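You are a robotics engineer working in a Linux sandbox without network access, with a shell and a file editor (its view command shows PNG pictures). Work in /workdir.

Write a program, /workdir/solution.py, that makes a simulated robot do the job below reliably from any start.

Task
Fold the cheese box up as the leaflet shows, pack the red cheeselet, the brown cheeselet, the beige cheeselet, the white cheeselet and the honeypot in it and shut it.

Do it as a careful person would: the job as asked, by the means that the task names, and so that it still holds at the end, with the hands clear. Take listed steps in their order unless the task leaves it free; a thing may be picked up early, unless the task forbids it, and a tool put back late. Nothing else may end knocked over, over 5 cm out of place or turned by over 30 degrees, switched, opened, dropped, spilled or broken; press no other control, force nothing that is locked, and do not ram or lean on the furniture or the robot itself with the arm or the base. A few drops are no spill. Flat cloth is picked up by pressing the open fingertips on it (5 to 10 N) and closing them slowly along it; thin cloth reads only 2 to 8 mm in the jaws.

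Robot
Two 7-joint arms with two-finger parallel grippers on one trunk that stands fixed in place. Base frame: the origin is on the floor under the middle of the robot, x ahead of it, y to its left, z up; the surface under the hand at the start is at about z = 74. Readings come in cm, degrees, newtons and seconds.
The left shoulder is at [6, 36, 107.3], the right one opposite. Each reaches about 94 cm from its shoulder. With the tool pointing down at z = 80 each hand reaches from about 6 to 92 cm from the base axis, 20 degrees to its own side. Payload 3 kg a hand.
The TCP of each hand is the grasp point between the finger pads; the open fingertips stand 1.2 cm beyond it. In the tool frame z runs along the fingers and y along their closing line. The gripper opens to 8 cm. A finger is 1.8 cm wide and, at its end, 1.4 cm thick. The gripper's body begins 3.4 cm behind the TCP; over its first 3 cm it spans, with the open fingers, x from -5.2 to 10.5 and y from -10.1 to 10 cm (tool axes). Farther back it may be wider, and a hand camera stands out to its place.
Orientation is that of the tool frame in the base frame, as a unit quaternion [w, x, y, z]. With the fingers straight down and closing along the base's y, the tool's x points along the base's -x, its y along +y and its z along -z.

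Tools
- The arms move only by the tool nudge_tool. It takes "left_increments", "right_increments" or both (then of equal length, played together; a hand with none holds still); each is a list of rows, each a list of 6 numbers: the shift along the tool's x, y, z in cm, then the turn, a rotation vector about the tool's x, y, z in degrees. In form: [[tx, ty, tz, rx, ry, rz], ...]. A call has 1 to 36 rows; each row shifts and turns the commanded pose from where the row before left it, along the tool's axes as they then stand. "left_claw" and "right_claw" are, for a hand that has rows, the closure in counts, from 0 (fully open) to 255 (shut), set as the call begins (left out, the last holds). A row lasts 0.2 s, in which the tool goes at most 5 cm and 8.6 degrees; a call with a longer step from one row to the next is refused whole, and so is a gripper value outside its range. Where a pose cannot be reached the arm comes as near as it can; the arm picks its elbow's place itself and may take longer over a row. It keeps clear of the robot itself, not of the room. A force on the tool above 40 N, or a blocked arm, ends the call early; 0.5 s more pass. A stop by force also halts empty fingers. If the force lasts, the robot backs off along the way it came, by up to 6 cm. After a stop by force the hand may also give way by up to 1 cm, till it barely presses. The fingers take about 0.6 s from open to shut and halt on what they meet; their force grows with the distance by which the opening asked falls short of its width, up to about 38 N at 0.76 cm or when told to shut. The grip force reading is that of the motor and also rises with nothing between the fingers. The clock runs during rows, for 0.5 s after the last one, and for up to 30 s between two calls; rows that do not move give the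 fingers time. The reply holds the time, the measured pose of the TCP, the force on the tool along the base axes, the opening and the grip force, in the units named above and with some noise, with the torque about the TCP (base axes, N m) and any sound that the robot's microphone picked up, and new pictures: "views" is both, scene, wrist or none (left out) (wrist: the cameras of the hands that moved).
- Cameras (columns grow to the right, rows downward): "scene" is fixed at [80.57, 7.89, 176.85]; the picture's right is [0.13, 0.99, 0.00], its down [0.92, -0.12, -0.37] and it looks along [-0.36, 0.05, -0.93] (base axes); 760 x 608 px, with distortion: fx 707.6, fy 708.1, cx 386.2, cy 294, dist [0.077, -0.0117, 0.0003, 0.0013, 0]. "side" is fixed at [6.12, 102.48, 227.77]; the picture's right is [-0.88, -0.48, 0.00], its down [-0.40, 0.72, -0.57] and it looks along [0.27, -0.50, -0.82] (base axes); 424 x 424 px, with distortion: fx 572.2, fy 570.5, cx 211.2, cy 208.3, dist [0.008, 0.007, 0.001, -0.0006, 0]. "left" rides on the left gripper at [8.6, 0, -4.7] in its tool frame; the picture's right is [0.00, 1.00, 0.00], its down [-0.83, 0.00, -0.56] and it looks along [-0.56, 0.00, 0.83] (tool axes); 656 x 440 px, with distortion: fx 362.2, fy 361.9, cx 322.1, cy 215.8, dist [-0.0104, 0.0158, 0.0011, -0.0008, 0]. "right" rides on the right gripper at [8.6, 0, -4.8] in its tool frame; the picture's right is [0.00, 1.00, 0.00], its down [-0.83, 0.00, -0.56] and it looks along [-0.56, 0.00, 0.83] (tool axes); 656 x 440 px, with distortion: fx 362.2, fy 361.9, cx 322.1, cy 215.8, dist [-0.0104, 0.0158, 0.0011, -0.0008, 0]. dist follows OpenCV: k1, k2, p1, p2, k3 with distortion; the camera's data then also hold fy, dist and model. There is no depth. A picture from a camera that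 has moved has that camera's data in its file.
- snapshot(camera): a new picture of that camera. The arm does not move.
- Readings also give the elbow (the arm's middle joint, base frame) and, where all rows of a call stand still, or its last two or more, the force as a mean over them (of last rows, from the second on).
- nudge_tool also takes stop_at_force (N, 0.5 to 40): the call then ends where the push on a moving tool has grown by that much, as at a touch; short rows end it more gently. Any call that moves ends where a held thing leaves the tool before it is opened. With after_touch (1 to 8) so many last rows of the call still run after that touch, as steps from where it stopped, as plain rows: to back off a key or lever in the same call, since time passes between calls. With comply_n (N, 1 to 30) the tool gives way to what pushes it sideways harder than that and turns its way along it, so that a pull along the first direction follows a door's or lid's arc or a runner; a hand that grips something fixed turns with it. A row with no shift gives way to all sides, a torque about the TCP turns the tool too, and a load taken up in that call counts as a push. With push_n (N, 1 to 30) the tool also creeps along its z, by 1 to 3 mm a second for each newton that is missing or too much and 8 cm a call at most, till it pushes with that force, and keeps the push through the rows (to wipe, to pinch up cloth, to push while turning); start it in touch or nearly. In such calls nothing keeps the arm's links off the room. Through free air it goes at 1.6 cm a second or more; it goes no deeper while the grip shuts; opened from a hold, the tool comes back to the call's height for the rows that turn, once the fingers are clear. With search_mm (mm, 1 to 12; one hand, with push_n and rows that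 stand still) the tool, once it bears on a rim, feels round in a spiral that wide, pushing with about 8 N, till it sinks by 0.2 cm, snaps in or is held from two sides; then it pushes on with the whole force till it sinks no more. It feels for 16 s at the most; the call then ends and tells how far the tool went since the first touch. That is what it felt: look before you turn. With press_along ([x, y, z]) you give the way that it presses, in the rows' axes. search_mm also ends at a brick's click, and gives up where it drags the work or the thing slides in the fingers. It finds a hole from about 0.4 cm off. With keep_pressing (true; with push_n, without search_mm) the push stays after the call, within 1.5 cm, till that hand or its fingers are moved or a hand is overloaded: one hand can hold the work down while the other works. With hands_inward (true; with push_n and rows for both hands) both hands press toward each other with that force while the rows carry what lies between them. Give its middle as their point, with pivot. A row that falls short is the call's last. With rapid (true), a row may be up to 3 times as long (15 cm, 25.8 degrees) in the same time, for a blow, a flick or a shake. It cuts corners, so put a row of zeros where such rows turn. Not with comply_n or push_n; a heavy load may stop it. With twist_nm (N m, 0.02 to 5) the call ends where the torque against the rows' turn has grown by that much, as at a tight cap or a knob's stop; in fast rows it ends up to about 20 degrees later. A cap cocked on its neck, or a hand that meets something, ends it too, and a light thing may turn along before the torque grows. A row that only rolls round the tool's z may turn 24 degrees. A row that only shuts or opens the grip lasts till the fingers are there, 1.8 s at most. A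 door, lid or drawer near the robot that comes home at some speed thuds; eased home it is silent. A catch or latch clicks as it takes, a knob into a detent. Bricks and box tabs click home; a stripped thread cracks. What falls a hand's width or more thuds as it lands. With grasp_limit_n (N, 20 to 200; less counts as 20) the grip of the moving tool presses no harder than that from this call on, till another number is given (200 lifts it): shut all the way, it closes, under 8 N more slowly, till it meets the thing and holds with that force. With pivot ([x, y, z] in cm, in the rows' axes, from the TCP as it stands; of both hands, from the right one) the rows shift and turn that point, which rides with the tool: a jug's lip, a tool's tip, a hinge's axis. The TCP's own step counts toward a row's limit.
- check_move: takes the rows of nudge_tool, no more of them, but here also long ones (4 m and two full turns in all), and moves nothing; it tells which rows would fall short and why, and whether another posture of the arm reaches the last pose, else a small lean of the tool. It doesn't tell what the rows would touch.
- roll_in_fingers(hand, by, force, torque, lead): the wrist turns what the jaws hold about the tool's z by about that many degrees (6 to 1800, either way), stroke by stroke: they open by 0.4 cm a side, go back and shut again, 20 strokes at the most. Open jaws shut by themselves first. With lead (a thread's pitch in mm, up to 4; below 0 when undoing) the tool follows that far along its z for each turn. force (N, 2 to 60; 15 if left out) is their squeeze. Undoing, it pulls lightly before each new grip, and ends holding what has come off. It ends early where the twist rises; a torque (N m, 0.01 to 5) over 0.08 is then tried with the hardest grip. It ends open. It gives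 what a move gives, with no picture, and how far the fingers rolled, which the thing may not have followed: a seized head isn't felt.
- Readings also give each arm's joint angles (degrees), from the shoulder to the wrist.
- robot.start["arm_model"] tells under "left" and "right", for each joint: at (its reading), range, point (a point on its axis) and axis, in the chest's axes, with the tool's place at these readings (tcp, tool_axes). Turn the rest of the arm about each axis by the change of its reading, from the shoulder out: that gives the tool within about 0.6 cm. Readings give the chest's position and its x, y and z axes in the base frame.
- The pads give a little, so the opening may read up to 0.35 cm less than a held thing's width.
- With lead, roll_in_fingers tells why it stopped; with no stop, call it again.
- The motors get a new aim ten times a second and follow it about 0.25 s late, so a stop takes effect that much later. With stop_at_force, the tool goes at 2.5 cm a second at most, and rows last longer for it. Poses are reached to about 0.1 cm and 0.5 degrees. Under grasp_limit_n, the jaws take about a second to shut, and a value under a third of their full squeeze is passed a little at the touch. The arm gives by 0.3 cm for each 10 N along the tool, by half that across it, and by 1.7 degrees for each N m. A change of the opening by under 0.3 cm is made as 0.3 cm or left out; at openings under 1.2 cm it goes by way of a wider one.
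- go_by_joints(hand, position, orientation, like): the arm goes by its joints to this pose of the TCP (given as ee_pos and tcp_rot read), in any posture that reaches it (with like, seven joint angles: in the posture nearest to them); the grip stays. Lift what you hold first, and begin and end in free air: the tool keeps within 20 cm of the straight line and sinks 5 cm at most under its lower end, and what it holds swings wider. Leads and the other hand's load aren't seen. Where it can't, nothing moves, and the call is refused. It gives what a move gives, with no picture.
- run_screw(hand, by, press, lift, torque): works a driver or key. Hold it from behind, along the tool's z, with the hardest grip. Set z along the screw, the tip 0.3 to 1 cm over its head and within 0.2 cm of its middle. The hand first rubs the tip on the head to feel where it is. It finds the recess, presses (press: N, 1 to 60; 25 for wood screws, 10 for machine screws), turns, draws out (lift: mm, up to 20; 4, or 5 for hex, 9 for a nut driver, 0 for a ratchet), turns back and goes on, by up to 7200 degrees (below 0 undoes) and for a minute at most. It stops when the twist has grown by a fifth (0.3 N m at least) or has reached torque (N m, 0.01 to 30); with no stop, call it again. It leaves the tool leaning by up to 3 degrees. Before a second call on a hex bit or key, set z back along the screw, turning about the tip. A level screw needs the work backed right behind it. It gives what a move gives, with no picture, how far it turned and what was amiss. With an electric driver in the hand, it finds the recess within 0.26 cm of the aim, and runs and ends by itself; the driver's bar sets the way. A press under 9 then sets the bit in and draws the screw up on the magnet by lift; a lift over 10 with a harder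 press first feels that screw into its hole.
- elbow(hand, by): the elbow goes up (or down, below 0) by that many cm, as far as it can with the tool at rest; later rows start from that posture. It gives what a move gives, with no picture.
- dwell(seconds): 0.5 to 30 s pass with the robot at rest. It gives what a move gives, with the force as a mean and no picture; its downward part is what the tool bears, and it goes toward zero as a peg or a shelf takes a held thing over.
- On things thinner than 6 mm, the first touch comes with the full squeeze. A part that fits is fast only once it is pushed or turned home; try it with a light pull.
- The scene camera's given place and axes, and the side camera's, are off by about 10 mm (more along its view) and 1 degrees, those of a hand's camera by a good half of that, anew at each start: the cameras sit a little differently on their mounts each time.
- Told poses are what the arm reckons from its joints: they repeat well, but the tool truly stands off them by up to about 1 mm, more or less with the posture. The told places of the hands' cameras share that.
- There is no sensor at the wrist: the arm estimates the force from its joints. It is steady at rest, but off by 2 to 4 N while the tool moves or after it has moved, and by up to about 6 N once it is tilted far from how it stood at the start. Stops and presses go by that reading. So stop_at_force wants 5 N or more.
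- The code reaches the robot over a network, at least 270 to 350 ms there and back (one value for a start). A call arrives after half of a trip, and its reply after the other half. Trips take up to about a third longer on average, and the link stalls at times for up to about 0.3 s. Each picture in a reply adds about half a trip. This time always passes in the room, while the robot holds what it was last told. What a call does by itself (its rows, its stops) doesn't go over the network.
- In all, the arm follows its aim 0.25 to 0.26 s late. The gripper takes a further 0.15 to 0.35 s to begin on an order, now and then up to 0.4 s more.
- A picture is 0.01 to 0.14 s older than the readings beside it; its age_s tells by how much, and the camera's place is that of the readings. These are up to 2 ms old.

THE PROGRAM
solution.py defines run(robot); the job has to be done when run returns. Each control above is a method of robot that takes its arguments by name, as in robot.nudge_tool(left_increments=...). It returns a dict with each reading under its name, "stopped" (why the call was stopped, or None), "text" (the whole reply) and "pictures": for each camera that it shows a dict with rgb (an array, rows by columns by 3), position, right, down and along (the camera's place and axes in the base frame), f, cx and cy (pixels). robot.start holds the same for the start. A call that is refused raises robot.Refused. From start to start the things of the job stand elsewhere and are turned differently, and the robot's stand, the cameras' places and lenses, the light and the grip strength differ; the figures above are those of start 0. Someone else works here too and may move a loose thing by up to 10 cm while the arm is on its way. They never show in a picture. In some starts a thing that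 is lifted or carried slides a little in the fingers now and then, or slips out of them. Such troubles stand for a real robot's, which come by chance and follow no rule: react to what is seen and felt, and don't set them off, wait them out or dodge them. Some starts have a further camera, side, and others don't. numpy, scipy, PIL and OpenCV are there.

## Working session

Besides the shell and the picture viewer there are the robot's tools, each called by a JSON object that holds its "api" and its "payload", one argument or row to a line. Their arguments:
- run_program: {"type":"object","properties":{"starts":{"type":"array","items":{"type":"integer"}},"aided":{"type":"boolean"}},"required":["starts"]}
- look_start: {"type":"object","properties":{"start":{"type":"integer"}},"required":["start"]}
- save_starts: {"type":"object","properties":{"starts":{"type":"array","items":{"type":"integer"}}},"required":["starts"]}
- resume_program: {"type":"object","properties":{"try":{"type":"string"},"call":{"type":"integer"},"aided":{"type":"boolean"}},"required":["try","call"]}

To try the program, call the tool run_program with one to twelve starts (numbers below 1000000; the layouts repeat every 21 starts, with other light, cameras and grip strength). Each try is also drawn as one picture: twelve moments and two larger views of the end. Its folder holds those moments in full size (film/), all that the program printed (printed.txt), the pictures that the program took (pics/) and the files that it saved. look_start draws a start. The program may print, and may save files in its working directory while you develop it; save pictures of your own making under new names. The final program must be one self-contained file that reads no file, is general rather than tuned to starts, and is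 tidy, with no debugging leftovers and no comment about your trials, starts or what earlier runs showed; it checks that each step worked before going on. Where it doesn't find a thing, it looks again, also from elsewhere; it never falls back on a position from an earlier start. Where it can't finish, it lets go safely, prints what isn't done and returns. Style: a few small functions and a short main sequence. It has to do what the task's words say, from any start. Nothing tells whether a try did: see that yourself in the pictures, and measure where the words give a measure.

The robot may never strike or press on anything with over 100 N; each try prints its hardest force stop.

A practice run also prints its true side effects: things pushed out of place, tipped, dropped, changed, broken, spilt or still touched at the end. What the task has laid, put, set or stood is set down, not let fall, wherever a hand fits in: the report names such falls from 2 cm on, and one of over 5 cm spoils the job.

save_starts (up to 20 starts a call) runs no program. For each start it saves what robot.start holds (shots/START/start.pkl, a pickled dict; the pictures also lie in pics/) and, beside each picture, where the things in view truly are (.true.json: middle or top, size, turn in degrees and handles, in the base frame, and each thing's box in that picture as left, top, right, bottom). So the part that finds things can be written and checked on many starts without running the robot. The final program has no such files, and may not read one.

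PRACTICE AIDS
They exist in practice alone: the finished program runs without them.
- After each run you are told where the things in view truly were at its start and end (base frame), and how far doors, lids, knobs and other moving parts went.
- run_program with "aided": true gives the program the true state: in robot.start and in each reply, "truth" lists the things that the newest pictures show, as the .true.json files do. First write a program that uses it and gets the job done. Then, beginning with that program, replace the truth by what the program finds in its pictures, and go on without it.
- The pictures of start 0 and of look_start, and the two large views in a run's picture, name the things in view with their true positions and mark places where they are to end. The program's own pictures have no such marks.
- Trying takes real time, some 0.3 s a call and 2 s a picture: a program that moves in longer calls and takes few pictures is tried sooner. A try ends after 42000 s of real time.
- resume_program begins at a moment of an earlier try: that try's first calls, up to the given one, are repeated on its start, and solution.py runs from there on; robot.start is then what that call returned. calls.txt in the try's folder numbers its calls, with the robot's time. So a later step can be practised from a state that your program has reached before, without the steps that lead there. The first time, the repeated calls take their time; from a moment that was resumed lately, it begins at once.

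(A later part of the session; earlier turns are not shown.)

```bash
cd /workdir && cat src/3_carry.py && cat dev/aid.py dev/build dev/q dev/l dev/pp; ls dev; nproc; free -g
```

```text
GRASP = 1.0         # height of the fingertips above an item's foot
LIFT = 7.0          # how far it is lifted to clear the walls
SLOTS = dict(zip(ITEMS, [(3.9, -3.9), (-3.9, -3.9), (3.9, 3.9), (-3.9, 3.9), (0, 0)]))
MIDDLE = np.array([0, 7.0, 0])      # the flat blank's centre of friction, and its friction's mean radius
GYRATION = 17.5
CORNERS = np.vstack([rim[::4, 0] for rim in RIMS.values()])
# Where a fingertip can push the flat blank, each with the way out of its rim there.
PUSHES = [(np.array([u * s, v, 0]), out * [s, 1, 1]) for s in (-1, 1) for u, v, out in (
    (8.2, -17.8, U), (13.35, -11, U), (13.5, -5, U), (13.5, 0, U), (13.5, 4, U), (13.5, 7, U), (13.35, 11, U),
    (12.2, 21, U), (12.2, 27.5, U), (7, 33.7, U), (0.5, -19.5, -V), (5, -19.7, -V), (0.5, 35.35, V), (4.5, 35.35, V))]
BODY = np.array([(x, y, z) for x, y in ((-3, 10), (3, 10), (-3, -10), (3, -10), (3, 5), (3, -5), (10.5, 2), (10.5, -2), (-5, 0))
                 for z in (-3.4, -8)])


def item_pose(place, height, camera, lean):
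    """Leaning raises the camera's side of the hand."""
    return ROOM.tool([*place, height], camera, sin(lean) * camera - cos(lean) * UP)


def nearest_hand(bench, place):
    return min(bench.hands, key=lambda hand: np.linalg.norm(place - hand.shoulder))


def lean_for(hand, place):
    """How far the hand has to lean forward to reach this place."""
    return np.interp(np.linalg.norm(place - hand.shoulder), [76, 80.5, 83.5, 86, 88.4], [0, 10, 20, 28, 38])


def approach(bench, hand, place, lean, angles=(90, 60, 120, 30, 150, 0, 180)):
    """The camera's direction for a hand at this place, such that the gripper keeps off what stands about."""
    if lean > 6:
        angles = hand.bearing(place - hand.shoulder) + np.array([0, -12, 12, -24, 24])

    def room(angle):
        position, axes = item_pose(place, GRASP, hand.heading(angle), lean)
        return min(bench.table.room_at(position + BODY @ axes.T).min(), 3.5)

    return hand.heading(max(angles, key=room))


def hover(bench, hand, place, camera, lean):
    hand.reach(item_pose(place, 12, camera, lean), 22, gap=8)
    return bench.view(hand)


def grasp(hand, name, pose, width):
    hand.move((pose[0] + 3.5 * UP, pose[1]))
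    if hand.feel(-3.5 * UP, force=8, step=0.5):
        raise Failed(f"the fingers did not get down beside the {name}")
    hand.grip(0, grasp_limit_n=20)
    if abs(hand.gap - width) > 0.7:
        raise Failed(f"the fingers missed the {name}")


def pick_up(bench, hand, name, lean):
    """Takes the item, after a look at it from just above."""
    last = bench.items[name]
    camera = approach(bench, hand, last, lean)
    view = hover(bench, hand, last, camera, lean)
    found = find_items([view], bench.items, last, 16, 0.2)
    bench.note(found)
    lying = name == POT and name not in found and find_lying([view], bench.items, last, 14)
    if lying:
        stand_up(bench, hand, *lying)
        raise Failed(f"the {name} had to be stood up first")
    if name not in found:
        bench.search(name)
    if name not in found or np.linalg.norm(found[name] - last) > 3:
        raise Failed(f"the {name} is no longer where it was")
    grasp(hand, name, item_pose(centred(view, name, found[name]), GRASP, camera, lean), 2 * ITEMS[name][0])


def carry(bench, hand, name, lift, way, pose):
    """Lifts the held item, takes it through the poses of the way, and lets go of it once it stands at the last pose."""
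    width = hand.gap
    try:
        hand.shift(lift * UP, step=1.5)
        hand.move(*way, (pose[0] + lift * UP, pose[1]), step=1.8)
        hand.move((pose[0] + 1.5 * UP, pose[1]), step=1, stop_at_force=10)
        hand.feel(-1.6 * UP)
    finally:
        bench.items[name] = hand.tip()[:2]
    if abs(hand.gap - width) > 0.5:
        raise Failed(f"the {name} slipped out")
    hand.grip(width + 0.85, grasp_limit_n=200)
    hand.shift(3 * UP, step=1)


def in_the_way(bench, places, path=(), margin=0):
    """Which of these places the blank passes on this path or its way in, or the fingers that fold it."""
    points = np.c_[places, np.zeros(len(places))]
    u, v, _ = bench.goal.local(points).T
    found = (np.abs(u) < 21.5 + margin) & (v > -31 - margin) & (v < 43 + margin)
    for pose in (bench.box, *path):
        u, v, _ = pose.local(points).T
        found |= np.hypot(np.maximum(np.abs(u) - 10, 0), np.maximum(np.abs(v - 7.9) - 24, 0)) < 9.5 + margin
    return found


def free_spot(bench, hand, name, nearest, farthest, path=()):
    """The free spot next to the item that lies within these distances from the hand's shoulder."""
    table = bench.table
    spots = table.cells[(table.margin > 6) & (table.room > 12)]
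    distance = np.linalg.norm(spots - hand.shoulder, axis=1)
    spots = spots[(distance > nearest) & (distance < farthest) & ~in_the_way(bench, spots, path, 2)]
    for other in bench.items.keys() - {name}:
        spots = spots[np.linalg.norm(spots - bench.items[other], axis=1) > 9.5]
    if not len(spots):
        raise Failed(f"there is no free spot for the {name}")
    return spots[np.argmin(np.linalg.norm(spots - bench.items[name], axis=1))]


def set_aside(bench, name, path=()):
    """Moves the item to a free spot that an upright hand reaches well."""
    hand = nearest_hand(bench, bench.items[name])
    lean = lean_for(hand, bench.items[name])
    spot = free_spot(bench, hand, name, 38 + 0.8 * lean, 74, path)
    pick_up(bench, hand, name, lean)
    carry(bench, hand, name, 4, [], item_pose(spot, GRASP, approach(bench, hand, spot, lean), lean))


def stand_up(bench, hand, place, lid):
    """Takes the fallen honeypot by its ends and lays it in the open; then takes it round its body and turns it upright."""
    (radius, height), bench.items[POT] = ITEMS[POT][:2], place
    spot = free_spot(bench, hand, POT, 52, 71)
    across = (hand.bearing(np.cross(UP, lid)) - 45) % 180 + 45
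    camera = approach(bench, hand, place, 0, [across, across - 180] if across > 130 else [across])
    lean = lean_for(hand, place) * np.sign(camera[0])
    hand.reach(item_pose(place, 12, camera, lean), 12)
    grasp(hand, POT, item_pose(place, 1.4, camera, lean), height)
    wanted = hand.heading(hand.bearing(spot - hand.shoulder) - 60)
    way = [item_pose(spot, 1.4 + LIFT, direction, 0) for direction in (camera, hand.heading(90))]
    carry(bench, hand, POT, LIFT, way, item_pose(spot, 1.4, np.cross(UP, wanted) * (camera @ np.cross(UP, lid)), 0))
    lying = find_lying([hover(bench, hand, spot, wanted, 0)], bench.items, spot, 8)
    if not lying or lying[1] @ wanted < 0.7:
        raise Failed(f"the {POT} did not stay as it was laid")
    place, lid = lying
    grasp(hand, POT, item_pose(place, 0.95, lid, -17), 2 * radius)
    carry(bench, hand, POT, 4, [], item_pose(spot, 1.5, lid, 46))


def packed(bench, name):
    return label_shows(bench.views, bench.box.point([*SLOTS[name], 0])[:2], CARD + ITEMS[name][1])


def pack(bench, name):
    """Carries the item low, round the raised lid, and sets it down in its slot."""
    box, place = bench.box, bench.items[name]
    hand = nearest_hand(bench, place)
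    if np.linalg.norm(place - hand.shoulder) > 76:
        return set_aside(bench, name)
    slot, outward = np.array([*SLOTS[name], 0]), hand.side * box.hand
    camera = outward * np.sign(slot[1]) * slot / np.linalg.norm(slot) if slot.any() else outward * V
    lean = 4 if camera @ slot >= 0 else 0
    at = lambda u, v, camera, height=GRASP + LIFT: box.tool([u, v, height], camera, sin(lean) * camera - cos(lean) * UP)
    pick_up(bench, hand, name, lean)
    u, v, _ = box.local(hand.tip())
    side, near, way = -1 if u < -10 else 1, np.clip(u, -21, 21), []
    if v > 3:
        way = [(at(near, v, V)[0], hand.aim[1]), at(near, v, outward * V), at(near, v, side * U),
               at(15 * side, v, side * U), at(15 * side, 3, side * U)]
    carry(bench, hand, name, LIFT, way, at(*slot[:2], camera, GRASP + CARD))
    hand.rise(24)


def choose_place(bench):
    """The blank is folded lying across the robot, with its lid to the side that takes less turning."""
    side = 1 if cos(bench.box.yaw) > 0 else -1
    edge, far = bench.table.edge, bench.table.far
    x = max(min(np.clip(edge + 20, 52, 55), far - 24), edge + 17)
    bench.goal = Box(x, -4 * side, 90 - 90 * side, side)
    bench.box = Box(bench.box.x, bench.box.y, bench.box.yaw, side)
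    bench.rear, bench.front = bench.hands[::side]
    for hand in bench.hands:
        hand.set_home(x)


def misplacement(frame, goal):
    return np.sqrt(np.mean(np.sum((frame.point(CORNERS) - goal.point(CORNERS)) ** 2, 1)))


def pushed(box, point, out):
    """The poses that a flat blank goes through when a fingertip pushes it at this point."""
    spin = np.degrees(box.hand * np.cross(point - MIDDLE, -out)[2] / GYRATION ** 2)
    path, middle = [box], box.point(MIDDLE)
    for step in (0.25,) * 8 + (0.5,) * 30:
        yaw = path[-1].yaw + spin * step
        turned = Frame(0, 0, yaw, box.hand)
        middle = middle - step * turned.axes @ out
        path.append(Frame(*(middle - turned.point(MIDDLE))[:2], yaw, box.hand))
    return path


def plan_push(bench):
    """The push that brings the blank nearest to its place and keeps blank and hand clear of other things."""
    box, table, best = bench.box, bench.table, (0.1, None)
    least = min(2.5, table.room_at(box.point(CORNERS)).min())
    nearest = min(table.edge + 16, box.point(MIDDLE)[0] - 0.5)
    for (point, out), hand in product(PUSHES, bench.hands):
        start = box.point(point + 2.5 * out)[:2]
        camera = approach(bench, hand, start, 0)
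        worth = (1 if start[0] > table.edge else 0.6) * (0.3 if np.linalg.norm(start - bench.last_push) < 1 else 1)
        path = pushed(box, point, out)
        for i, pose in enumerate(path):
            tip = pose.point(point + 1.4 * out)[:2] if i else start
            position, axes = item_pose(tip, 0, camera, 0)
            if (not 32 < np.linalg.norm(tip - hand.shoulder) < 77 or tip[1] * hand.side < -12
                    or table.room_at(position + BODY @ axes.T).min() < 0.5 or abs(pose.yaw - box.yaw) > 40
                    or table.room_at(pose.point(CORNERS)).min() < least or pose.point(MIDDLE)[0] < nearest):
                break
            gain = worth * (misplacement(box, bench.goal) - misplacement(pose, bench.goal)) + 0.001 * tip[1] * hand.side
            if i and gain > best[0]:
                best = gain, (hand, camera, point, out, path[:i + 1])
    if not best[1]:
        raise Failed("the blank cannot be pushed to its place")
    return best[1]


def push_blank(bench, hand, camera, point, out, path):
    def at(pose, height, away=0.0):
        way = pose.axes @ out
        finger = 0.9 * abs(way @ camera) + FINGER * abs(np.cross(way, camera)[2])
        return item_pose(pose.point(point + (finger + away) * out)[:2], height, camera, 0)

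    bench.last_push = bench.box.point(point + 2.5 * out)[:2]
    hand.reach(at(path[0], 1.0, 0.8), gap=0)
    height = hand.tip()[2] - TABLE + 0.11 if hand.touch_table() else 0.18
    hand.move(at(path[0], height, 0.8), *[at(pose, height) for pose in path], step=0.6, stop_at_force=15)
    hand.move(at(path[-1], height + 0.3, 0.8))


# ---- development wrapper (not part of the final program) ----
import pickle, re, time as _time
np.set_printoptions(precision=2, suppress=True, linewidth=200)
LOG = open('log.txt', 'w', buffering=1)
def log(*a): LOG.write(' '.join(map(str, a)) + '\n')
FR = [ROOM]
LAST = [None]
SHOTS = []
def odd(r): return [l for l in r['text'].split('\n') if not l.startswith(('time','left_','right_','chest','stops so far','left joints','right joints','stopped','STOP','taken','truth','picture')) and l.strip() and 'pics/' not in l and not (r['stopped'] and r['stopped'][:30] in l)] or ''
_play = Hand.play
def play(self, rows, gap=None, **o):
    aim = self.aim
    ok = _play(self, rows, gap, **o)
    fr = FR[0]; ax = fr.axes
    log('#%d t%.0f' % (self.robot.n, self.reply['time']), self.name[0].upper(), len(rows), 'tip', fr.local(self.tip()), 'err', (self.pose[0]-aim[0])@ax, 'r%.1f' % np.degrees(Rotation.from_matrix(self.pose[1].T@aim[1]).magnitude()), 'F', (self.force@ax).round(1), 'g%.2f/%.0f' % (self.gap, self.reply[self.name+'_grasp_force']), 'q', np.array(self.reply[self.name+'_joint angles']).round().astype(int), 'oF', (np.array(self.reply[self.other.name+'_ft_force'])@ax).round(1), ('STOP '+self.reply['stopped'][:110] if self.reply['stopped'] else ''), odd(self.reply))
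    return ok
Hand.play = play
_BOXES = [(-3,3,-10.1,10.1,-10.5,-3.4),(-5.2,10.5,-2.6,2.6,-9,-3.4),(-5.5,5.5,-5.5,5.5,-25,-10.5)]
_P = np.array([[x,y,z] for c in _BOXES for x in np.linspace(c[0],c[1],5) for y in np.linspace(c[2],c[3],7) for z in np.linspace(c[4],c[5],4)])
def _clearance(a, b):
    best = 99
    for (p1,r1),(p2,r2) in ((a,b),(b,a)):
        Q = (_P@r1.T+p1-p2)@r2
        for c in _BOXES:
            lo, hi = np.array(c[0::2]), np.array(c[1::2])
            best = min(best, np.linalg.norm(np.maximum(0, np.maximum(lo-Q, Q-hi)), axis=1).min())
    return best
_rows = Hand.rows
def rows(self, poses, step):
    other = self.other.pose; prev = self.aim; m = 99
    for q in poses:
        if min(np.linalg.norm(q[0]-other[0]), np.linalg.norm(prev[0]-other[0])) < 35:
            n = int(np.linalg.norm(q[0]-prev[0])/2.5)+1
            m = min([m]+[_clearance((prev[0]+(q[0]-prev[0])*(i+1)/n, q[1]), other) for i in range(n)])
        prev = q
    if m < 1.5: log('RES CLEARANCE %.1f' % m, self.name, FR[0].local(poses[-1][0]))
    return _rows(self, poses, step)
Hand.rows = rows
TRUTH = {}
class Counted:
    def __init__(self, r, n=0): self.r, self.n, self.start, self.Refused, self.tag = r, n, r.start, r.Refused, ''
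    def __getattr__(self, k):
        f = getattr(self.r, k)
        def g(*a, **o):
            self.n += 1
            r = f(*a, **o)
            if k == 'snapshot':
                for t in r.get('truth', []): TRUTH[t['name']] = t
                SHOTS.append(dict(n=self.n, tag=self.tag, camera=o['camera'], truth=r.get('truth'), reply={k: v for k, v in r.items() if k not in ('pictures', 'truth')}))
                pickle.dump(SHOTS, open('shots.pkl', 'wb'))
            if k != 'nudge_tool' and k != 'check_move' and (odd(r) or r['stopped']): log('#%d' % self.n, k, r['stopped'], str(odd(r))[:200])
            return r
        return g
_view = Bench.view
def view(self, hand):
    v = _view(self, hand); SHOTS[-1].update(tool=hand.pose, gap=hand.gap, mount=hand.mount.copy()); pickle.dump(SHOTS, open('shots.pkl', 'wb')); return v
Bench.view = view
def errors(bench):
    b, t = bench.box, TRUTH.get('cheese box')
    if t: log('RES box', np.array([b.x, b.y, b.yaw]), 'err', np.array([b.x-t['centre'][0], b.y-t['centre'][1], (b.yaw-t['yaw']+180) % 360-180]), ' '.join('%s%s' % (n[:3], (p-TRUTH[n]['centre'][:2]).round(1)) for n, p in bench.items.items() if n in TRUTH))
def tname(key, hand):
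    if isinstance(key, str): return 'cheese box ' + dict(front='front wall', top='wall top', inner='inner wall', back='back wall', lid='lid', flap='lid flap')[key]
    lr = 'right' if key[1] * hand > 0 else 'left'
    return 'cheese box %s %s' % (lr, dict(side='side', wing='lid wing', ear=('back' if key[-1] > 0 else 'front') + ' ear')[key[0]])
def short(k): return k[:2].upper() if isinstance(k, str) else k[0][0] + ''.join('+' if x > 0 else '-' for x in k[1:])
def true_box(hand, old):
    t = TRUTH['cheese box']
    return Box(*t['centre'][:2], t['yaw'], hand, {k: TRUTH[tname(k, hand)]['now'] if k != 'base' and tname(k, hand) in TRUTH else old.angle[k] for k in PANELS})
STATES = {}
USE_TRUTH = [True]
_look = Bench.look
_follow = follow
def follow(*a):
    r = _follow(*a)
    if r[1] < 0.8: log('RES quality %.2f' % r[1])
    return r
def look(self, hinges=()):
    self.robot.tag = (self.robot.n, dict(hinges))
    before = (self.box.x, self.box.y, self.box.yaw, self.box.hand, self.box.angle)
    for n in [n for n in TRUTH if n.startswith('cheese box ')]: del TRUTH[n]
    if USE_TRUTH[0]:
        views = self.views = [self.view(h) for h in self.hands]
        t = true_box(self.box.hand, self.box)
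        self.box, good = fit(t, views, reaches=(4, 2.5))
        if misplacement(self.box, t) > 0.4: log('RES fit off', misplacement(self.box, t)); self.box = t
        self.items.update({n: np.array(TRUTH[n]['centre'][:2]) for n in ITEMS if n in TRUTH})
    else:
        _look(self, hinges)
    b = self.box
    if 'cheese box' in TRUTH:
        t = true_box(b.hand, b)
        log('RES look #%d t%.0f' % (self.robot.n, max(h.reply['time'] for h in self.hands)), np.array([b.x, b.y, b.yaw]).round(1), 'err', np.array([b.x-t.x, b.y-t.y, (b.yaw-t.yaw+180) % 360-180]).round(1), 'tilt%s' % TRUTH['cheese box']['tilt'] if TRUTH['cheese box']['tilt'] else '',
            ' '.join('%s%s%.0f%s' % (short(k), '=' if k != 'base' and tname(k, b.hand) in TRUTH else '~', t.angle[k], '(%+.0f)' % (b.angle[k]-t.angle[k]) if abs(b.angle[k]-t.angle[k]) > 2 else '') for k in PANELS if abs(t.angle[k]-before[4][k]) > 2 or abs(b.angle[k]-t.angle[k]) > 4 or k in hinges),
            ' '.join('%s%s' % (n[:3], (p-TRUTH[n]['centre'][:2]).round(1)) for n, p in self.items.items() if n in TRUTH and np.linalg.norm(p-TRUTH[n]['centre'][:2]) > 1))
    else:
        log('RES look #%d t%.0f' % (self.robot.n, max(h.reply['time'] for h in self.hands)), np.array([b.x, b.y, b.yaw]).round(1), ' '.join('%s=%.0f' % (short(k), b.angle[k]) for k in PANELS if abs(b.angle[k]-before[4][k]) > 2 or k in hinges))
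    FR[0] = b
    for s in SHOTS[-2:]: s['before'] = before
    pickle.dump(SHOTS, open('shots.pkl', 'wb'))
    STATES[self.robot.n] = dict(box=(b.x, b.y, b.yaw, b.hand, b.angle), goal=(self.goal.x, self.goal.y, self.goal.yaw, self.goal.hand), items=dict(self.items), mounts=[h.mount for h in self.hands])
    STATES['table'] = self.table.__dict__
    pickle.dump(STATES, open('states.pkl', 'wb'))
Bench.look = look
_print = print
def print(*a): _print(*a); log('RES PRINT', *a)
EXPECT = dict(start_side=lambda s: {('side', s): 19.5}, raise_side=lambda s, g, w: {('side', s): 86 if w else 62, ('ear', s, 1): -13 if w else 0}, turn_ear=lambda s, e, g=140, *a: {('ear', s, e): 75 if g == 140 else 97},
              start_front=lambda: {'front': 26}, roll_front=lambda: {'front': 90, 'top': 87, 'inner': 92, ('side', 1): 89, ('side', -1): 89, ('ear', 1, -1): 90, ('ear', -1, -1): 90},
              start_wing=lambda s: {('wing', s): 22}, raise_wing=lambda s, g, w: {('wing', s): 88 if w else 62}, pinch_ear=lambda s: {('ear', s, 1): 47}, raise_back=lambda: {'back': 34}, bend_flap=lambda: {'flap': 51},
              shut_lid=lambda: dict(back=88, lid=87, flap=90), press_lid=lambda: dict(back=90, lid=90))
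def _named(f):
    def g(*a, **o):
        log('RES >', f.__name__, *[x for x in a[1:] if isinstance(x, (int, str))]); f(*a, **o)
        if USE_TRUTH[0] and f.__name__ in EXPECT: a[0].box = a[0].box.changed(angle=EXPECT[f.__name__](*a[1:]))
    g.__name__ = f.__name__
    return g
for _n in 'stand_up latch_again pinch_ear set_aside push_blank start_side raise_side turn_ear start_front roll_front start_wing raise_wing raise_back bend_flap pack shut_lid press_lid'.split(): globals()[_n] = _named(globals()[_n])
_run = run
RESUME = None
def run(robot):
    robot = Counted(robot, RESUME['n'] if RESUME else 0); robot.tag = 'survey'
    if RESUME:
        def survey(self):
            self.box, self.goal, self.items = Box(*RESUME['box']), Box(*RESUME['goal']), RESUME['items']
            for h, m in zip(self.hands, RESUME['mounts']): h.mount = m
            self.table = Table.__new__(Table); self.table.__dict__ = RESUME['table']
            self.rear, self.front = self.hands[::self.box.hand]; FR[0] = self.box
            for h in self.hands: h.set_home(self.goal.x)
            self.views = [self.view(h) for h in self.hands]
        Bench.survey = survey
        if max(RESUME['box'][4].values()) > 10: globals()['lay_out'] = lambda bench: None
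        if RESUME['box'][4]['inner'] > 60 and RESUME['box'][4]['ear', 1, 1] > 80: globals()['fold_tray'] = lambda bench: None
        if RESUME['box'][4]['lid'] > 20: globals()['fold_lid'] = globals()['fill'] = lambda bench: None
    try: _run(robot)
    except Exception:
        import traceback
        for l in traceback.format_exc().split('\n')[-12:]:
            if l.strip(' ~^'): log('RES CRASH', l[:160])
    log('RES END call', robot.n)
def TR(bench, hand, tag, keys=None):
    r = bench.robot.r.snapshot(camera=hand.name); bench.robot.n += 1
    T = {t['name']: t for t in r['truth']}; b = T.get('cheese box', {})
    SHOTS.append(dict(n=bench.robot.n, tag='TR', camera=hand.name, truth=r['truth']))
    log('RES T', tag, 'tip', FR[0].local(hand.tip()), 'F', (hand.force @ FR[0].axes).round(0), 'box', FR[0].local(b['centre']).round(1) if b else '', ' '.join('%s=%.0f' % (short(k), T[tname(k, bench.box.hand)]['now']) for k in PANELS if k != 'base' and tname(k, bench.box.hand) in T and abs(T[tname(k, bench.box.hand)]['now']) > 1.5))
def TL(bench, tag, cam=None):
    r = bench.robot.r.snapshot(camera=cam or bench.front.name); bench.robot.n += 1
    T = {t['name'][11:]: t for t in r['truth']}; b = T.get('', {})
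    SHOTS.append(dict(n=bench.robot.n, tag='TR', camera=cam or bench.front.name, truth=r['truth'])); pickle.dump(SHOTS, open('shots.pkl', 'wb'))
    g = lambda k: '%s%.0f' % (k[:2] + k.split()[-1][:2], T[k]['now']) if k in T else ''
    fr = Frame(*b['centre'][:2], b['yaw'], bench.box.hand) if b else FR[0]
    wall = 'flapmid%s' % fr.local(T['lid flap']['centre'])[1:].round(1) if 'lid flap' in T else ''
    log('RES T', bench.robot.n, tag, 'box', FR[0].local(b['centre'])[:2].round(1) if b else '', b.get('tilt') or '', wall, *[g(k) for k in ('back wall', 'lid', 'lid flap')],
        'rF', (bench.rear.force @ fr.axes).round(0), 'fF', (bench.front.force @ fr.axes).round(0))
#!/usr/bin/env python3
# dev/build [aid|truth] [try call] [extra.py]
import sys,glob,pickle,zlib,base64,py_compile,os
os.chdir('/workdir')
a=sys.argv[1:]
s=''.join(open(f).read() for f in sorted(glob.glob('src/[1-9]*.py')))
if a:
    s+=open('dev/aid.py').read()+'USE_TRUTH[0] = %s\n'%(a[0]=='truth')
    extra=[x for x in a if x.endswith('.py')]; a=[x for x in a if not x.endswith('.py')]
    if len(a)>1:
        S=pickle.load(open(glob.glob('runs/%s*'%a[1])[0]+'/states.pkl','rb')); n=int(a[2])
        s+='import zlib, base64\nRESUME = pickle.loads(zlib.decompress(base64.b64decode(%r)))\n'%base64.b64encode(zlib.compress(pickle.dumps(dict(S[n],n=n,table=S['table']))))
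    for x in extra: s+=open(x).read()
open('solution.py','w').write(s); py_compile.compile('solution.py',doraise=True)
#!/bin/bash
# dev/q run [width]: compact result: only troubles and hinge results
for d in /workdir/runs/$1*; do echo "== $(basename $d)"; grep -E "^RES|limit|out of reach" $d/log.txt | grep -v CLEARANCE | sed -E 's/^RES //; s/  +/ /g; s/\[ /[/g; s/ q \[[^]]*\]//; s/ err \[[^]]*\]//; s/ t[0-9]+ / /; s/ cheeselet//g; s/STOP stopped in row ([0-9]+) \((.)[^:]*: the force on the tool pas.*/LIMIT \2/; s/ oF \[[^]]*\]//; s/ r[0-9.]+ F/ F/' | tr '\n' '@' | sed -E 's/@look//g; s/@> /; /g' | tr '@' '\n' | cut -c1-${2:-3000}; done
#!/bin/bash
# dev/l run first last [width]: the moves between two calls
awk -v a=$2 -v b=$3 '/^#/{n=substr($1,2)+0; if(n>=a&&n<=b)print}' /workdir/runs/$1*/log.txt | sed -E 's/  +/ /g; s/\[ /[/g; s/ \]/]/g; s/ q \[[^]]*\]//; s/STOP stopped in row ([0-9]+)[^:]*: the force on the tool changed.*/TOUCH\1/; s/STOP stopped in row ([0-9]+)[^:]*: the force on the tool pas.*/LIMIT\1/; s/ tip//' | cut -c1-${4:-130}
#!/usr/bin/env python3
# dev/pp cols scale run n [n...] [run n...]: the pictures of these calls (n-1 and n for a look)
import sys; sys.path.insert(0,'/workdir/dev')
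from data import *
ims=[]
for a in sys.argv[3:]:
    if 'start' in a: run=glob.glob('/workdir/runs/'+a)[0]; S=shots(run); continue
    for s in S:
        if s['n']==int(a.rstrip('x')) or (s['n']==int(a.rstrip('x'))-1 and a[-1]!='x'):
            im=cv2.imread(s['file']); cv2.putText(im,'%s %d'%(run.split('/')[-1],s['n']),(5,20),0,0.6,(0,255,255),2); ims.append(im)
cv2.imwrite('/workdir/dev/v.png',mont(ims,int(sys.argv[1]),float(sys.argv[2])))
a.png
aid.py
arm.py
b.png
build
c2
cl
core.py
data.py
dbg.py
e2
ev
exp.py
exp_full.py
f_072_start17.pkl
f_074_start0.pkl
f_074_start17.pkl
f_074_start19.pkl
f_076_start0.pkl
f_076_start17.pkl
f_076_start19.pkl
f_076_start3.pkl
f_076_start4.pkl
f_076_start5.pkl
fold.py
guard.py
items.pkl
items.py
l
lg
lib0.py
m
m0.png
m12.png
m18.png
m6.png
maps.pkl
mk
mm
mock.py
mont.py
pp
proto_065.py
q
r
rs
t1.py
t10.py
t11.py
t12.py
t13.py
t14.py
t15.py
t16.py
t17.py
t18.py
t2.py
t3.py
t4.py
t5.py
t6.py
t7.py
t8.py
t9.py
top.py
tr
v.png
vis.py
x.py
x_drag.py
x_lay.py
x_survey.py
2
               total        used        free      shared  buff/cache   available
Mem:               3           0           3           0           0           3
Swap:              0           0           0
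```

```bash
cd /workdir && for s in 51 53 55; do echo == $s; n=$(grep -n "> roll_front" runs/083_start$s/log.txt | head -1 | cut -d: -f1); sed -n "$((n-1)),$((n+42))p" runs/083_start$s/log.txt | sed -E 's/  +/ /g; s/\[ /[/g; s/ \]/]/g; s/ q \[[^]]*\]//; s/STOP stopped in row ([0-9]+)[^:]*: the force on the tool changed.*/TOUCH\1/; s/ tip//; s/ oF \[[^]]*\]//' | cut -c1-150; done
```

```text
== 51
RES look #410 t1024 [53.3 3.4 183.] err [0. -0.1 0.] FR=19 whi[1.1 -0.1]
RES > roll_front
#411 t1034 R 11 [0.11 15.55 6.92] err [0.1 0.05 -0.08] r0.6 F [0.3 1.9 -0.3] g7.98/0 
#412 t1036 R 2 [-0.04 15.39 1.52] err [-0.03 -0.1 0.02] r0.8 F [-0.1 1.5 0.3] g7.98/0 
#413 t1039 R 14 [-0.01 15.45 0.32] err [-0. -0.05 0.82] r0.6 F [1.9 1.6 0.6] g7.98/0 TOUCH11
#414 t1040 R 4 [0. 15.44 0.28] err [0.01 -0.01 -0.04] r0.3 F [-2.4 4.4 15.9] g7.99/0 
#415 t1042 R 4 [-0. 15.44 0.28] err [0.05 -0.1 -0.04] r0.3 F [0. 1.1 14.7] g7.99/0 
#416 t1044 R 4 [0.01 15.44 0.28] err [0.06 -0.12 -0.04] r0.3 F [0.8 0.6 12.1] g7.99/0 
#417 t1047 L 12 [0.05 -23.85 12.02] err [0.05 -0.03 0.02] r0.5 F [-1.4 -0.7 0.3] g3.29/0 
#418 t1049 L 5 [-0.04 -23.84 1.25] err [-0.05 -0.01 -0.08] r0.4 F [-1.1 -1.6 -1.1] g3.29/0 
#420 t1059 L 39 [-0.06 -8.09 5.82] err [-0.07 -0.17 0.52] r0.6 F [-3.6 -9. 15.4] g3.17/0 
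#421 t1061 L 4 [-0.07 -8.09 5.65] err [-0.07 -0.17 0.85] r0.8 F [-6.2 -11.6 24.2] g3.14/0 
#422 t1063 L 8 [-0.09 -8.03 5.72] err [-0.09 -0.11 0.42] r0.4 F [-4.4 -7.5 10.2] g3.20/0 
#423 t1065 L 4 [-0.08 -8.04 5.5] err [-0.08 -0.11 0.7] r0.5 F [-4.6 -7.5 16.1] g3.20/0 
#424 t1069 L 14 [-0.08 -7.94 5.54] err [-0.09 -0.02 0.24] r0.3 F [0.5 0.6 4.1] g3.29/0 
#425 t1070 L 4 [-0.07 -7.89 5.17] err [-0.08 0.04 0.37] r0.4 F [-1.3 1. 7.6] g3.31/1 
#426 t1073 L 8 [-0.09 -7.93 5.53] err [-0.1 0. 0.23] r0.3 F [-0.1 0.3 5.1] g3.29/0 
#427 t1078 L 21 [-0.07 -7.99 1.76] err [-0.08 0.04 0.16] r0.3 F [-2.5 -0.4 4.6] g3.32/0 
#428 t1079 R 2 [-0.05 15.57 1.18] err [-0.06 0.13 -0.6] r0.1 F [1.9 1.4 -0.9] g7.98/0 
#429 t1081 R 3 [-0.06 15.62 13.05] err [-0.01 0.05 0.05] r0.2 F [1.2 -0.8 0.3] g7.98/0 
#430 t1082 L 3 [-0.04 -8.32 1.54] err [-0.05 0.07 0.34] r0.8 F [-1.1 0.1 12.3] g2.36/9 
#431 t1084 L 2 [-0.03 -8.54 1.56] err [-0.03 0.14 0.36] r1.2 F [-3.4 2.4 9.5] g2.13/30 
#432 t1087 L 4 [-0. -8.9 1.55] err [-0.01 -0.1 0.35] r0.5 F [-2.6 -0.5 6.4] g1.40/26 
#433 t1089 L 5 [0. -8.84 1.44] err [-0. -0.05 0.24] r0.8 F [0.3 -4.1 4.] g0.93/30 
#434 t1091 L 4 [-0.03 -8.91 1.44] err [-0.03 -0.11 0.24] r0.4 F [-1.3 2. 6.4] g0.92/30 
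#435 t1092 L 5 [0. -8.87 1.41] err [0. -0.08 0.21] r0.8 F [-1.1 -0.7 2.8] g0.93/30 
#436 t1094 L 1 [0.01 -8.85 1.41] err [0. -0.05 0.21] r0.5 F [2.2 -1.2 3.8] g0.92/30 
#437 t1096 L 1 [-0.01 -8.87 1.41] err [-0.02 -0.07 0.21] r0.4 F [0.6 -0.8 -2.6] g4.02/0 
#438 t1097 L 2 [-0.03 -8.9 6.98] err [-0.03 -0.1 -0.02] r0.3 F [-1.3 -0.4 -0.5] g4.02/0 
#439 t1098 L 1 [-0.05 -8.87 6.97] err [-0.05 -0.07 -0.03] r0.1 F [-1.1 -0.1 -0.2] g4.02/0 
#440 t1099 L 1 [-0.03 -8.78 6.97] err [-0.03 0.02 -0.03] r0.1 F [-0. -1.3 -0.7] g4.02/0 
#441 t1101 L 1 [-0.03 -8.78 6.97] err [-0.03 0.02 -0.03] r0.1 F [0.1 -1.4 -0.6] g0.00/22 
#442 t1105 L 17 [-0.08 -8.7 5.28] err [-0.09 0.1 0.78] r0.4 F [-0.3 -0.5 1.6] g0.00/22 TOUCH17
#443 t1107 L 4 [-0.06 -8.6 5.2] err [0.01 0.1 -0.08] r0.2 F [-2.9 -0.3 19.7] g0.00/22 
#444 t1109 R 5 [-0.02 15.64 24.04] err [0.03 0.07 0.04] r0.2 F [1.2 1.2 0.8] g7.98/0 
#445 t1112 R 11 [-3.28 36.28 29.96] err [-0.06 0.05 -0.04] r0.4 F [2.9 -2.5 1.5] g7.98/0 
#446 t1114 L 2 [-0.07 -8.86 5.74] err [-0.01 -0.26 -0.96] r0.6 F [0.9 0.2 -2.3] g0.00/22 
#447 t1115 L 1 [-0.11 -8.81 7.09] err [-0.03 0.05 0.09] r0.2 F [-1.1 -0.3 -2.7] g0.00/22 
#448 t1117 L 4 [-0.03 -8.8 24.12] err [0.05 0.06 0.12] r0.3 F [-0.5 0.8 -2.] g0.00/22 
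#449 t1120 L 12 [0.4 -29.52 30.19] err [0.18 0.15 0.19] r0.6 F [0.5 0.4 -1.6] g7.99/0 
RES look #451 t1120 [53.3 3.3 183.] err [-0.1 -0.1 -0.] FR=89 TO=90(+3) IN=89(-9) s-~92 e--=90(-13) s+~91 e+-=90(-18) whi[1.1 -0.1]
RES > turn_ear -1 1 165 5
#452 t1136 R 6 [-0.05 29. 6.96] err [-0.04 -0. -0.04] r0.4 F [-0.1 1.3 -1.6] g7.98/0 
#453 t1138 R 2 [-0.04 29.05 1.5] err [-0.04 0.05 0.] r0.3 F [1.4 1.2 0.3] g7.98/0 
== 53
RES look #314 t786 [51.5 2.8 -178.1] err [0. 0.1 -0.1] FR=18 e+-=75(+3) 
RES > roll_front
#315 t794 R 11 [-0.02 15.47 6.99] err [-0.01 -0.04 -0.01] r0.5 F [1.9 1.4 -0.2] g7.96/0 
#316 t796 R 2 [0. 15.5 1.48] err [-0. 0. -0.02] r0.2 F [1.3 0.9 0.6] g7.96/0 
#317 t799 R 14 [0.1 15.52 0.3] err [0.1 0.02 0.8] r0.2 F [1.1 0.1 1.6] g7.96/0 TOUCH11
#318 t800 R 4 [0.1 15.51 0.28] err [0. -0.01 -0.02] r0.2 F [-1.9 2.9 14.5] g7.96/0 
#319 t802 R 4 [0.11 15.51 0.28] err [0.04 -0.07 -0.02] r0.3 F [1.8 1.2 13.3] g7.96/0 
#320 t804 R 4 [0.1 15.51 0.28] err [0. -0.09 -0.02] r0.2 F [-0.7 0.6 13.8] g7.96/0 
#321 t807 L 11 [-0.01 -23.8 11.93] err [-0.01 0.04 -0.07] r0.3 F [-2.1 -1.4 0.3] g3.28/0 
#322 t809 L 5 [-0.02 -23.87 1.23] err [-0.02 -0.03 -0.02] r0.2 F [-0.8 -0.5 0.3] g3.28/0 
#324 t818 L 39 [0.05 -7.91 5.76] err [0.05 0. 0.46] r0.8 F [-4.9 -3.9 12.] g3.24/0 
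#325 t820 L 4 [0.03 -7.91 5.5] err [0.03 0. 0.7] r0.8 F [-6.2 -6.6 18.3] g3.21/0 
#326 t822 L 8 [0.04 -7.92 5.52] err [0.04 0. 0.22] r0.5 F [-1.5 -1.1 5.1] g3.26/0 
#327 t824 L 4 [0.06 -7.91 5.24] err [0.06 0. 0.44] r0.6 F [-3.9 -0.8 10.] g3.26/0 
#328 t828 L 14 [0.04 -7.95 5.48] err [0.04 -0.03 0.18] r0.4 F [-2.2 0.1 4.6] g3.28/0 
#329 t829 L 4 [0.05 -7.93 5.07] err [0.05 -0.01 0.27] r0.4 F [-2.8 0.6 5.] g3.28/1 
#330 t832 L 8 [0.03 -7.94 5.47] err [0.03 -0.02 0.17] r0.4 F [-1.9 -1.2 5.] g3.28/0 
#331 t837 L 21 [-0.04 -7.87 1.72] err [-0.04 0.15 0.12] r0.5 F [-0.6 0.7 3.6] g3.29/1 
#332 t838 R 2 [-0.02 15.56 1.2] err [-0.12 0.06 -0.58] r0.2 F [1.5 0.9 0.4] g7.96/0 
#333 t840 R 3 [0.02 15.66 12.93] err [0.04 0.1 -0.07] r0.2 F [1.7 1.9 -0.8] g7.96/0 
#334 t841 L 3 [0.09 -8.25 1.55] err [0.08 0.14 0.35] r0.6 F [-2.3 3.5 8.7] g2.33/8 
#335 t843 L 2 [0.11 -8.72 1.55] err [0.11 -0.02 0.35] r0.3 F [-1.3 1.3 5.4] g0.92/43 
#336 t844 L 4 [0.12 -8.86 1.56] err [0.12 -0.06 0.36] r0.3 F [-1.9 -1.1 5.8] g0.92/43 
#337 t846 L 5 [0.13 -8.76 1.51] err [0.13 0.02 0.31] r0.9 F [-1.2 0.6 5.4] g0.94/43 
#338 t848 L 4 [0.11 -8.85 1.55] err [0.11 -0.05 0.35] r0.2 F [-0.5 0.5 4.2] g0.92/43 
#339 t850 L 5 [0.13 -8.74 1.53] err [0.13 0.04 0.33] r0.8 F [-1.5 -0.3 7.] g0.94/43 
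#340 t851 L 1 [0.14 -8.75 1.52] err [0.14 0.05 0.32] r0.2 F [-2.5 -1.8 10.2] g0.92/43 
#341 t853 L 1 [0.14 -8.77 1.51] err [0.13 0.03 0.31] r0.2 F [-0.9 -0.6 -0.6] g4.02/0 
#342 t854 L 2 [0. -8.84 6.94] err [0. -0.05 -0.06] r0.2 F [-0.9 0.1 0.3] g4.02/0 
#343 t855 L 1 [0.01 -8.81 7.01] err [0.01 -0.02 0.01] r0.1 F [-0.9 0.4 0.2] g4.02/0 
#344 t856 L 1 [-0. -8.8 7.] err [0. -0.01 0.] r0.2 F [-0.9 0.5 0.2] g4.02/0 
#345 t858 L 1 [0.01 -8.81 7.] err [0.01 -0.02 0.] r0.2 F [-1. 0.6 0.2] g0.00/31 
#346 t862 L 17 [0.06 -8.66 5.33] err [0.06 0.14 0.83] r0.1 F [-0.8 0.1 2.6] g0.00/31 TOUCH16
#347 t864 L 4 [0.06 -8.68 5.22] err [-0.01 -0.02 -0.11] r0.5 F [-4.5 -0.3 22.2] g0.00/32 
#348 t866 R 5 [0.05 15.59 24.03] err [0.07 0.03 0.03] r0.2 F [1.8 1.1 0.2] g7.96/0 
#349 t869 R 11 [-0.73 35.86 30.] err [-0.01 0.05 0.] r0.4 F [2.2 1.5 -0.1] g7.96/0 
#350 t870 L 2 [-0.03 -8.81 5.93] err [-0.08 -0.12 -0.79] r0.5 F [0.1 0. -0.1] g0.00/31 
#351 t872 L 1 [-0.05 -8.79 7.01] err [-0.02 0.02 0.01] r0.1 F [-0.4 -0.6 -0.6] g0.00/31 
#352 t873 L 4 [-0.04 -8.85 24.03] err [-0.01 -0.04 0.03] r0.1 F [-0.7 0.3 -1.5] g0.00/32 
#353 t876 L 11 [1.56 -30.2 30.02] err [0.08 -0.05 0.02] r0.3 F [-1.7 0.4 -0.9] g8.00/0 
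RES look #355 t876 [51.7 2.8 -177.9] err [0. -0. 0.1] FR=89(-3) TO=88(-22) IN=91(-19) s-~92 e--=90(+10) s+~91 e+-=90(+11) 
RES > turn_ear -1 1 165 5
#356 t889 R 6 [-0.05 29.05 6.99] err [-0.05 0.04 -0.01] r0.3 F [1.4 0.1 1.8] g7.96/0 
#357 t891 R 2 [-0.03 28.96 1.53] err [-0.03 -0.04 0.03] r0.5 F [1.2 0.1 0.6] g7.96/0 
== 55
RES look #385 t944 [53. -4.6 -3.8] err [-0. -0. 0.2] FR=18 
RES > roll_front
#386 t954 L 11 [0. 15.47 7.08] err [-0. -0.04 0.08] r0.3 F [1.1 -1.8 -0.8] g8.00/0 
#387 t956 L 2 [-0.05 15.49 1.41] err [-0.04 -0.01 -0.09] r0.4 F [1.4 -0.7 -1.2] g8.00/0 
#388 t959 L 14 [-0.06 15.4 0.33] err [-0.06 -0.09 0.83] r0.3 F [2.1 0.9 -0.6] g8.00/0 TOUCH11
#389 t960 L 4 [-0.06 15.4 0.3] err [0. -0.01 -0.03] r0.2 F [-1.9 4.4 14.3] g8.00/0 
#390 t962 L 4 [-0.06 15.4 0.3] err [0.04 -0.1 -0.03] r0.2 F [-0.1 2.1 13.3] g8.00/1 
#391 t964 L 4 [-0.06 15.4 0.3] err [0.04 -0.14 -0.03] r0.2 F [-1.3 -0.2 15.2] g8.00/0 
#392 t967 R 12 [-0.02 -23.92 12.06] err [-0.02 -0.05 0.06] r0.3 F [0.5 1.3 2.8] g3.31/0 
#393 t969 R 5 [0.07 -23.86 1.06] err [0.07 0. -0.04] r0.3 F [1.6 -0.6 0.6] g3.31/0 
#395 t979 R 40 [0.08 -7.97 5.78] err [0.08 -0.05 0.48] r0.8 F [-1.2 -5.1 17.5] g3.24/0 
#396 t980 R 4 [0.08 -7.94 5.56] err [0.07 -0.03 0.76] r0.9 F [-3. -6.8 25.3] g3.20/0 
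#397 t983 R 8 [0.05 -7.95 5.53] err [0.04 -0.03 0.23] r0.5 F [1.1 -2.6 10.7] g3.28/0 
#398 t984 R 4 [0.06 -7.97 5.26] err [0.06 -0.04 0.46] r0.5 F [-0.1 -5.1 15.] g3.24/0 
#399 t988 R 14 [0.05 -7.93 5.45] err [0.04 -0.01 0.15] r0.4 F [0.4 0.4 6.6] g3.31/1 
#400 t990 R 4 [0.04 -7.84 5.01] err [0.04 0.08 0.21] r0.5 F [-0.5 1. 8.1] g3.31/0 
#401 t992 R 8 [0.06 -7.97 5.44] err [0.06 -0.04 0.14] r0.4 F [0.7 0. 5.9] g3.31/0 
#402 t997 R 21 [0.1 -7.95 1.69] err [0.09 0.07 0.09] r0.5 F [1. 0.7 5.3] g3.35/0 
#403 t999 L 2 [-0.09 15.62 1.14] err [-0.03 0.22 -0.66] r0.1 F [1.3 -0.4 -1.3] g8.00/0 
#404 t1000 L 3 [-0.07 15.62 13.02] err [0.02 0.01 0.02] r0.3 F [0.1 -0.2 -0.8] g8.00/0 
#405 t1002 R 3 [0.08 -8.19 1.51] err [0.07 0.2 0.31] r0.7 F [-0.4 1.7 10.8] g2.34/4 
#406 t1004 R 2 [0.12 -8.47 1.5] err [0.11 0.2 0.3] r1.4 F [0.4 1.5 11.4] g1.87/27 
#407 t1006 R 4 [0.12 -8.85 1.52] err [0.11 -0.05 0.32] r0.5 F [1.4 -1. 12.2] g1.29/30 
#408 t1008 R 5 [0.15 -8.79 1.43] err [0.14 -0. 0.23] r0.7 F [-0.2 -2.5 11.1] g0.94/33 
#409 t1010 R 4 [0.14 -8.87 1.45] err [0.13 -0.06 0.25] r0.7 F [1.1 0.1 7.4] g0.94/33 
#410 t1012 R 5 [0.16 -8.7 1.43] err [0.15 0.08 0.23] r0.8 F [0.5 -0.2 10.5] g0.94/33 
#411 t1013 R 1 [0.16 -8.81 1.41] err [0.14 -0.01 0.21] r0.6 F [1.6 0.9 7.3] g0.94/33 
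#412 t1014 R 1 [0.13 -8.82 1.4] err [0.13 -0.03 0.2] r0.5 F [0.8 0.3 2.3] g4.02/0 
#413 t1016 R 2 [0.06 -8.91 6.91] err [0.05 -0.11 -0.09] r0.3 F [0.9 -0.2 2.3] g4.02/0 
#414 t1017 R 1 [0.06 -8.87 6.91] err [0.06 -0.07 -0.09] r0.2 F [0.9 -0. 2.4] g4.02/0 
#415 t1018 R 1 [0.03 -8.8 7.01] err [0.02 -0. 0.01] r0.2 F [1.1 -0.3 2.3] g4.02/0 
#416 t1019 R 1 [0.03 -8.8 7.01] err [0.02 -0. 0.01] r0.2 F [1.1 -0.4 2.3] g0.00/24 
#417 t1024 R 17 [0.06 -8.63 5.26] err [0.05 0.17 0.76] r0.3 F [1.4 1.2 5.2] g0.00/24 TOUCH17
#418 t1025 R 4 [0.05 -8.58 5.21] err [-0.01 0.05 -0.05] r0.3 F [-0.6 0.7 20.8] g0.00/24 
#419 t1027 L 5 [-0.1 15.68 23.98] err [-0. 0.07 -0.02] r0.3 F [1.3 0.8 -1.1] g8.00/0 
#420 t1030 L 11 [-3.45 37.54 29.97] err [0.04 0.07 -0.03] r0.5 F [0.2 -1.5 0.6] g8.00/0 
#421 t1032 R 2 [-0.04 -8.78 6.07] err [-0.08 -0.21 -0.64] r0.6 F [0.3 0.5 1.] g0.00/24 
#422 t1033 R 1 [-0.05 -8.78 7.03] err [-0.01 -0. 0.03] r0.0 F [1.5 0.5 1.6] g0.00/24 
#423 t1034 R 4 [-0.03 -8.75 24.06] err [0.01 0.03 0.06] r0.1 F [0.6 -0.4 2.6] g0.00/24 
#424 t1037 R 12 [0.8 -28.25 30.06] err [-0.09 0.13 0.06] r0.3 F [0.8 2.3 2.2] g8.00/0 
RES look #426 t1037 [53. -4.7 -3.9] err [-0.1 -0. 0.1] FR=89 TO=88(+3) IN=91(-6) s-~90 e--=90(+9) s+~90 e+-=90(+9) 
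RES > turn_ear -1 1 165 5
#427 t1052 L 6 [-0.06 29.09 6.89] err [-0.05 0.09 -0.11] r0.6 F [2.1 1. 0.2] g8.00/0 
#428 t1053 L 2 [0.08 28.98 1.6] err [0.08 -0.02 0.1] r0.4 F [1.5 1. 1.2] g8.00/0 
```

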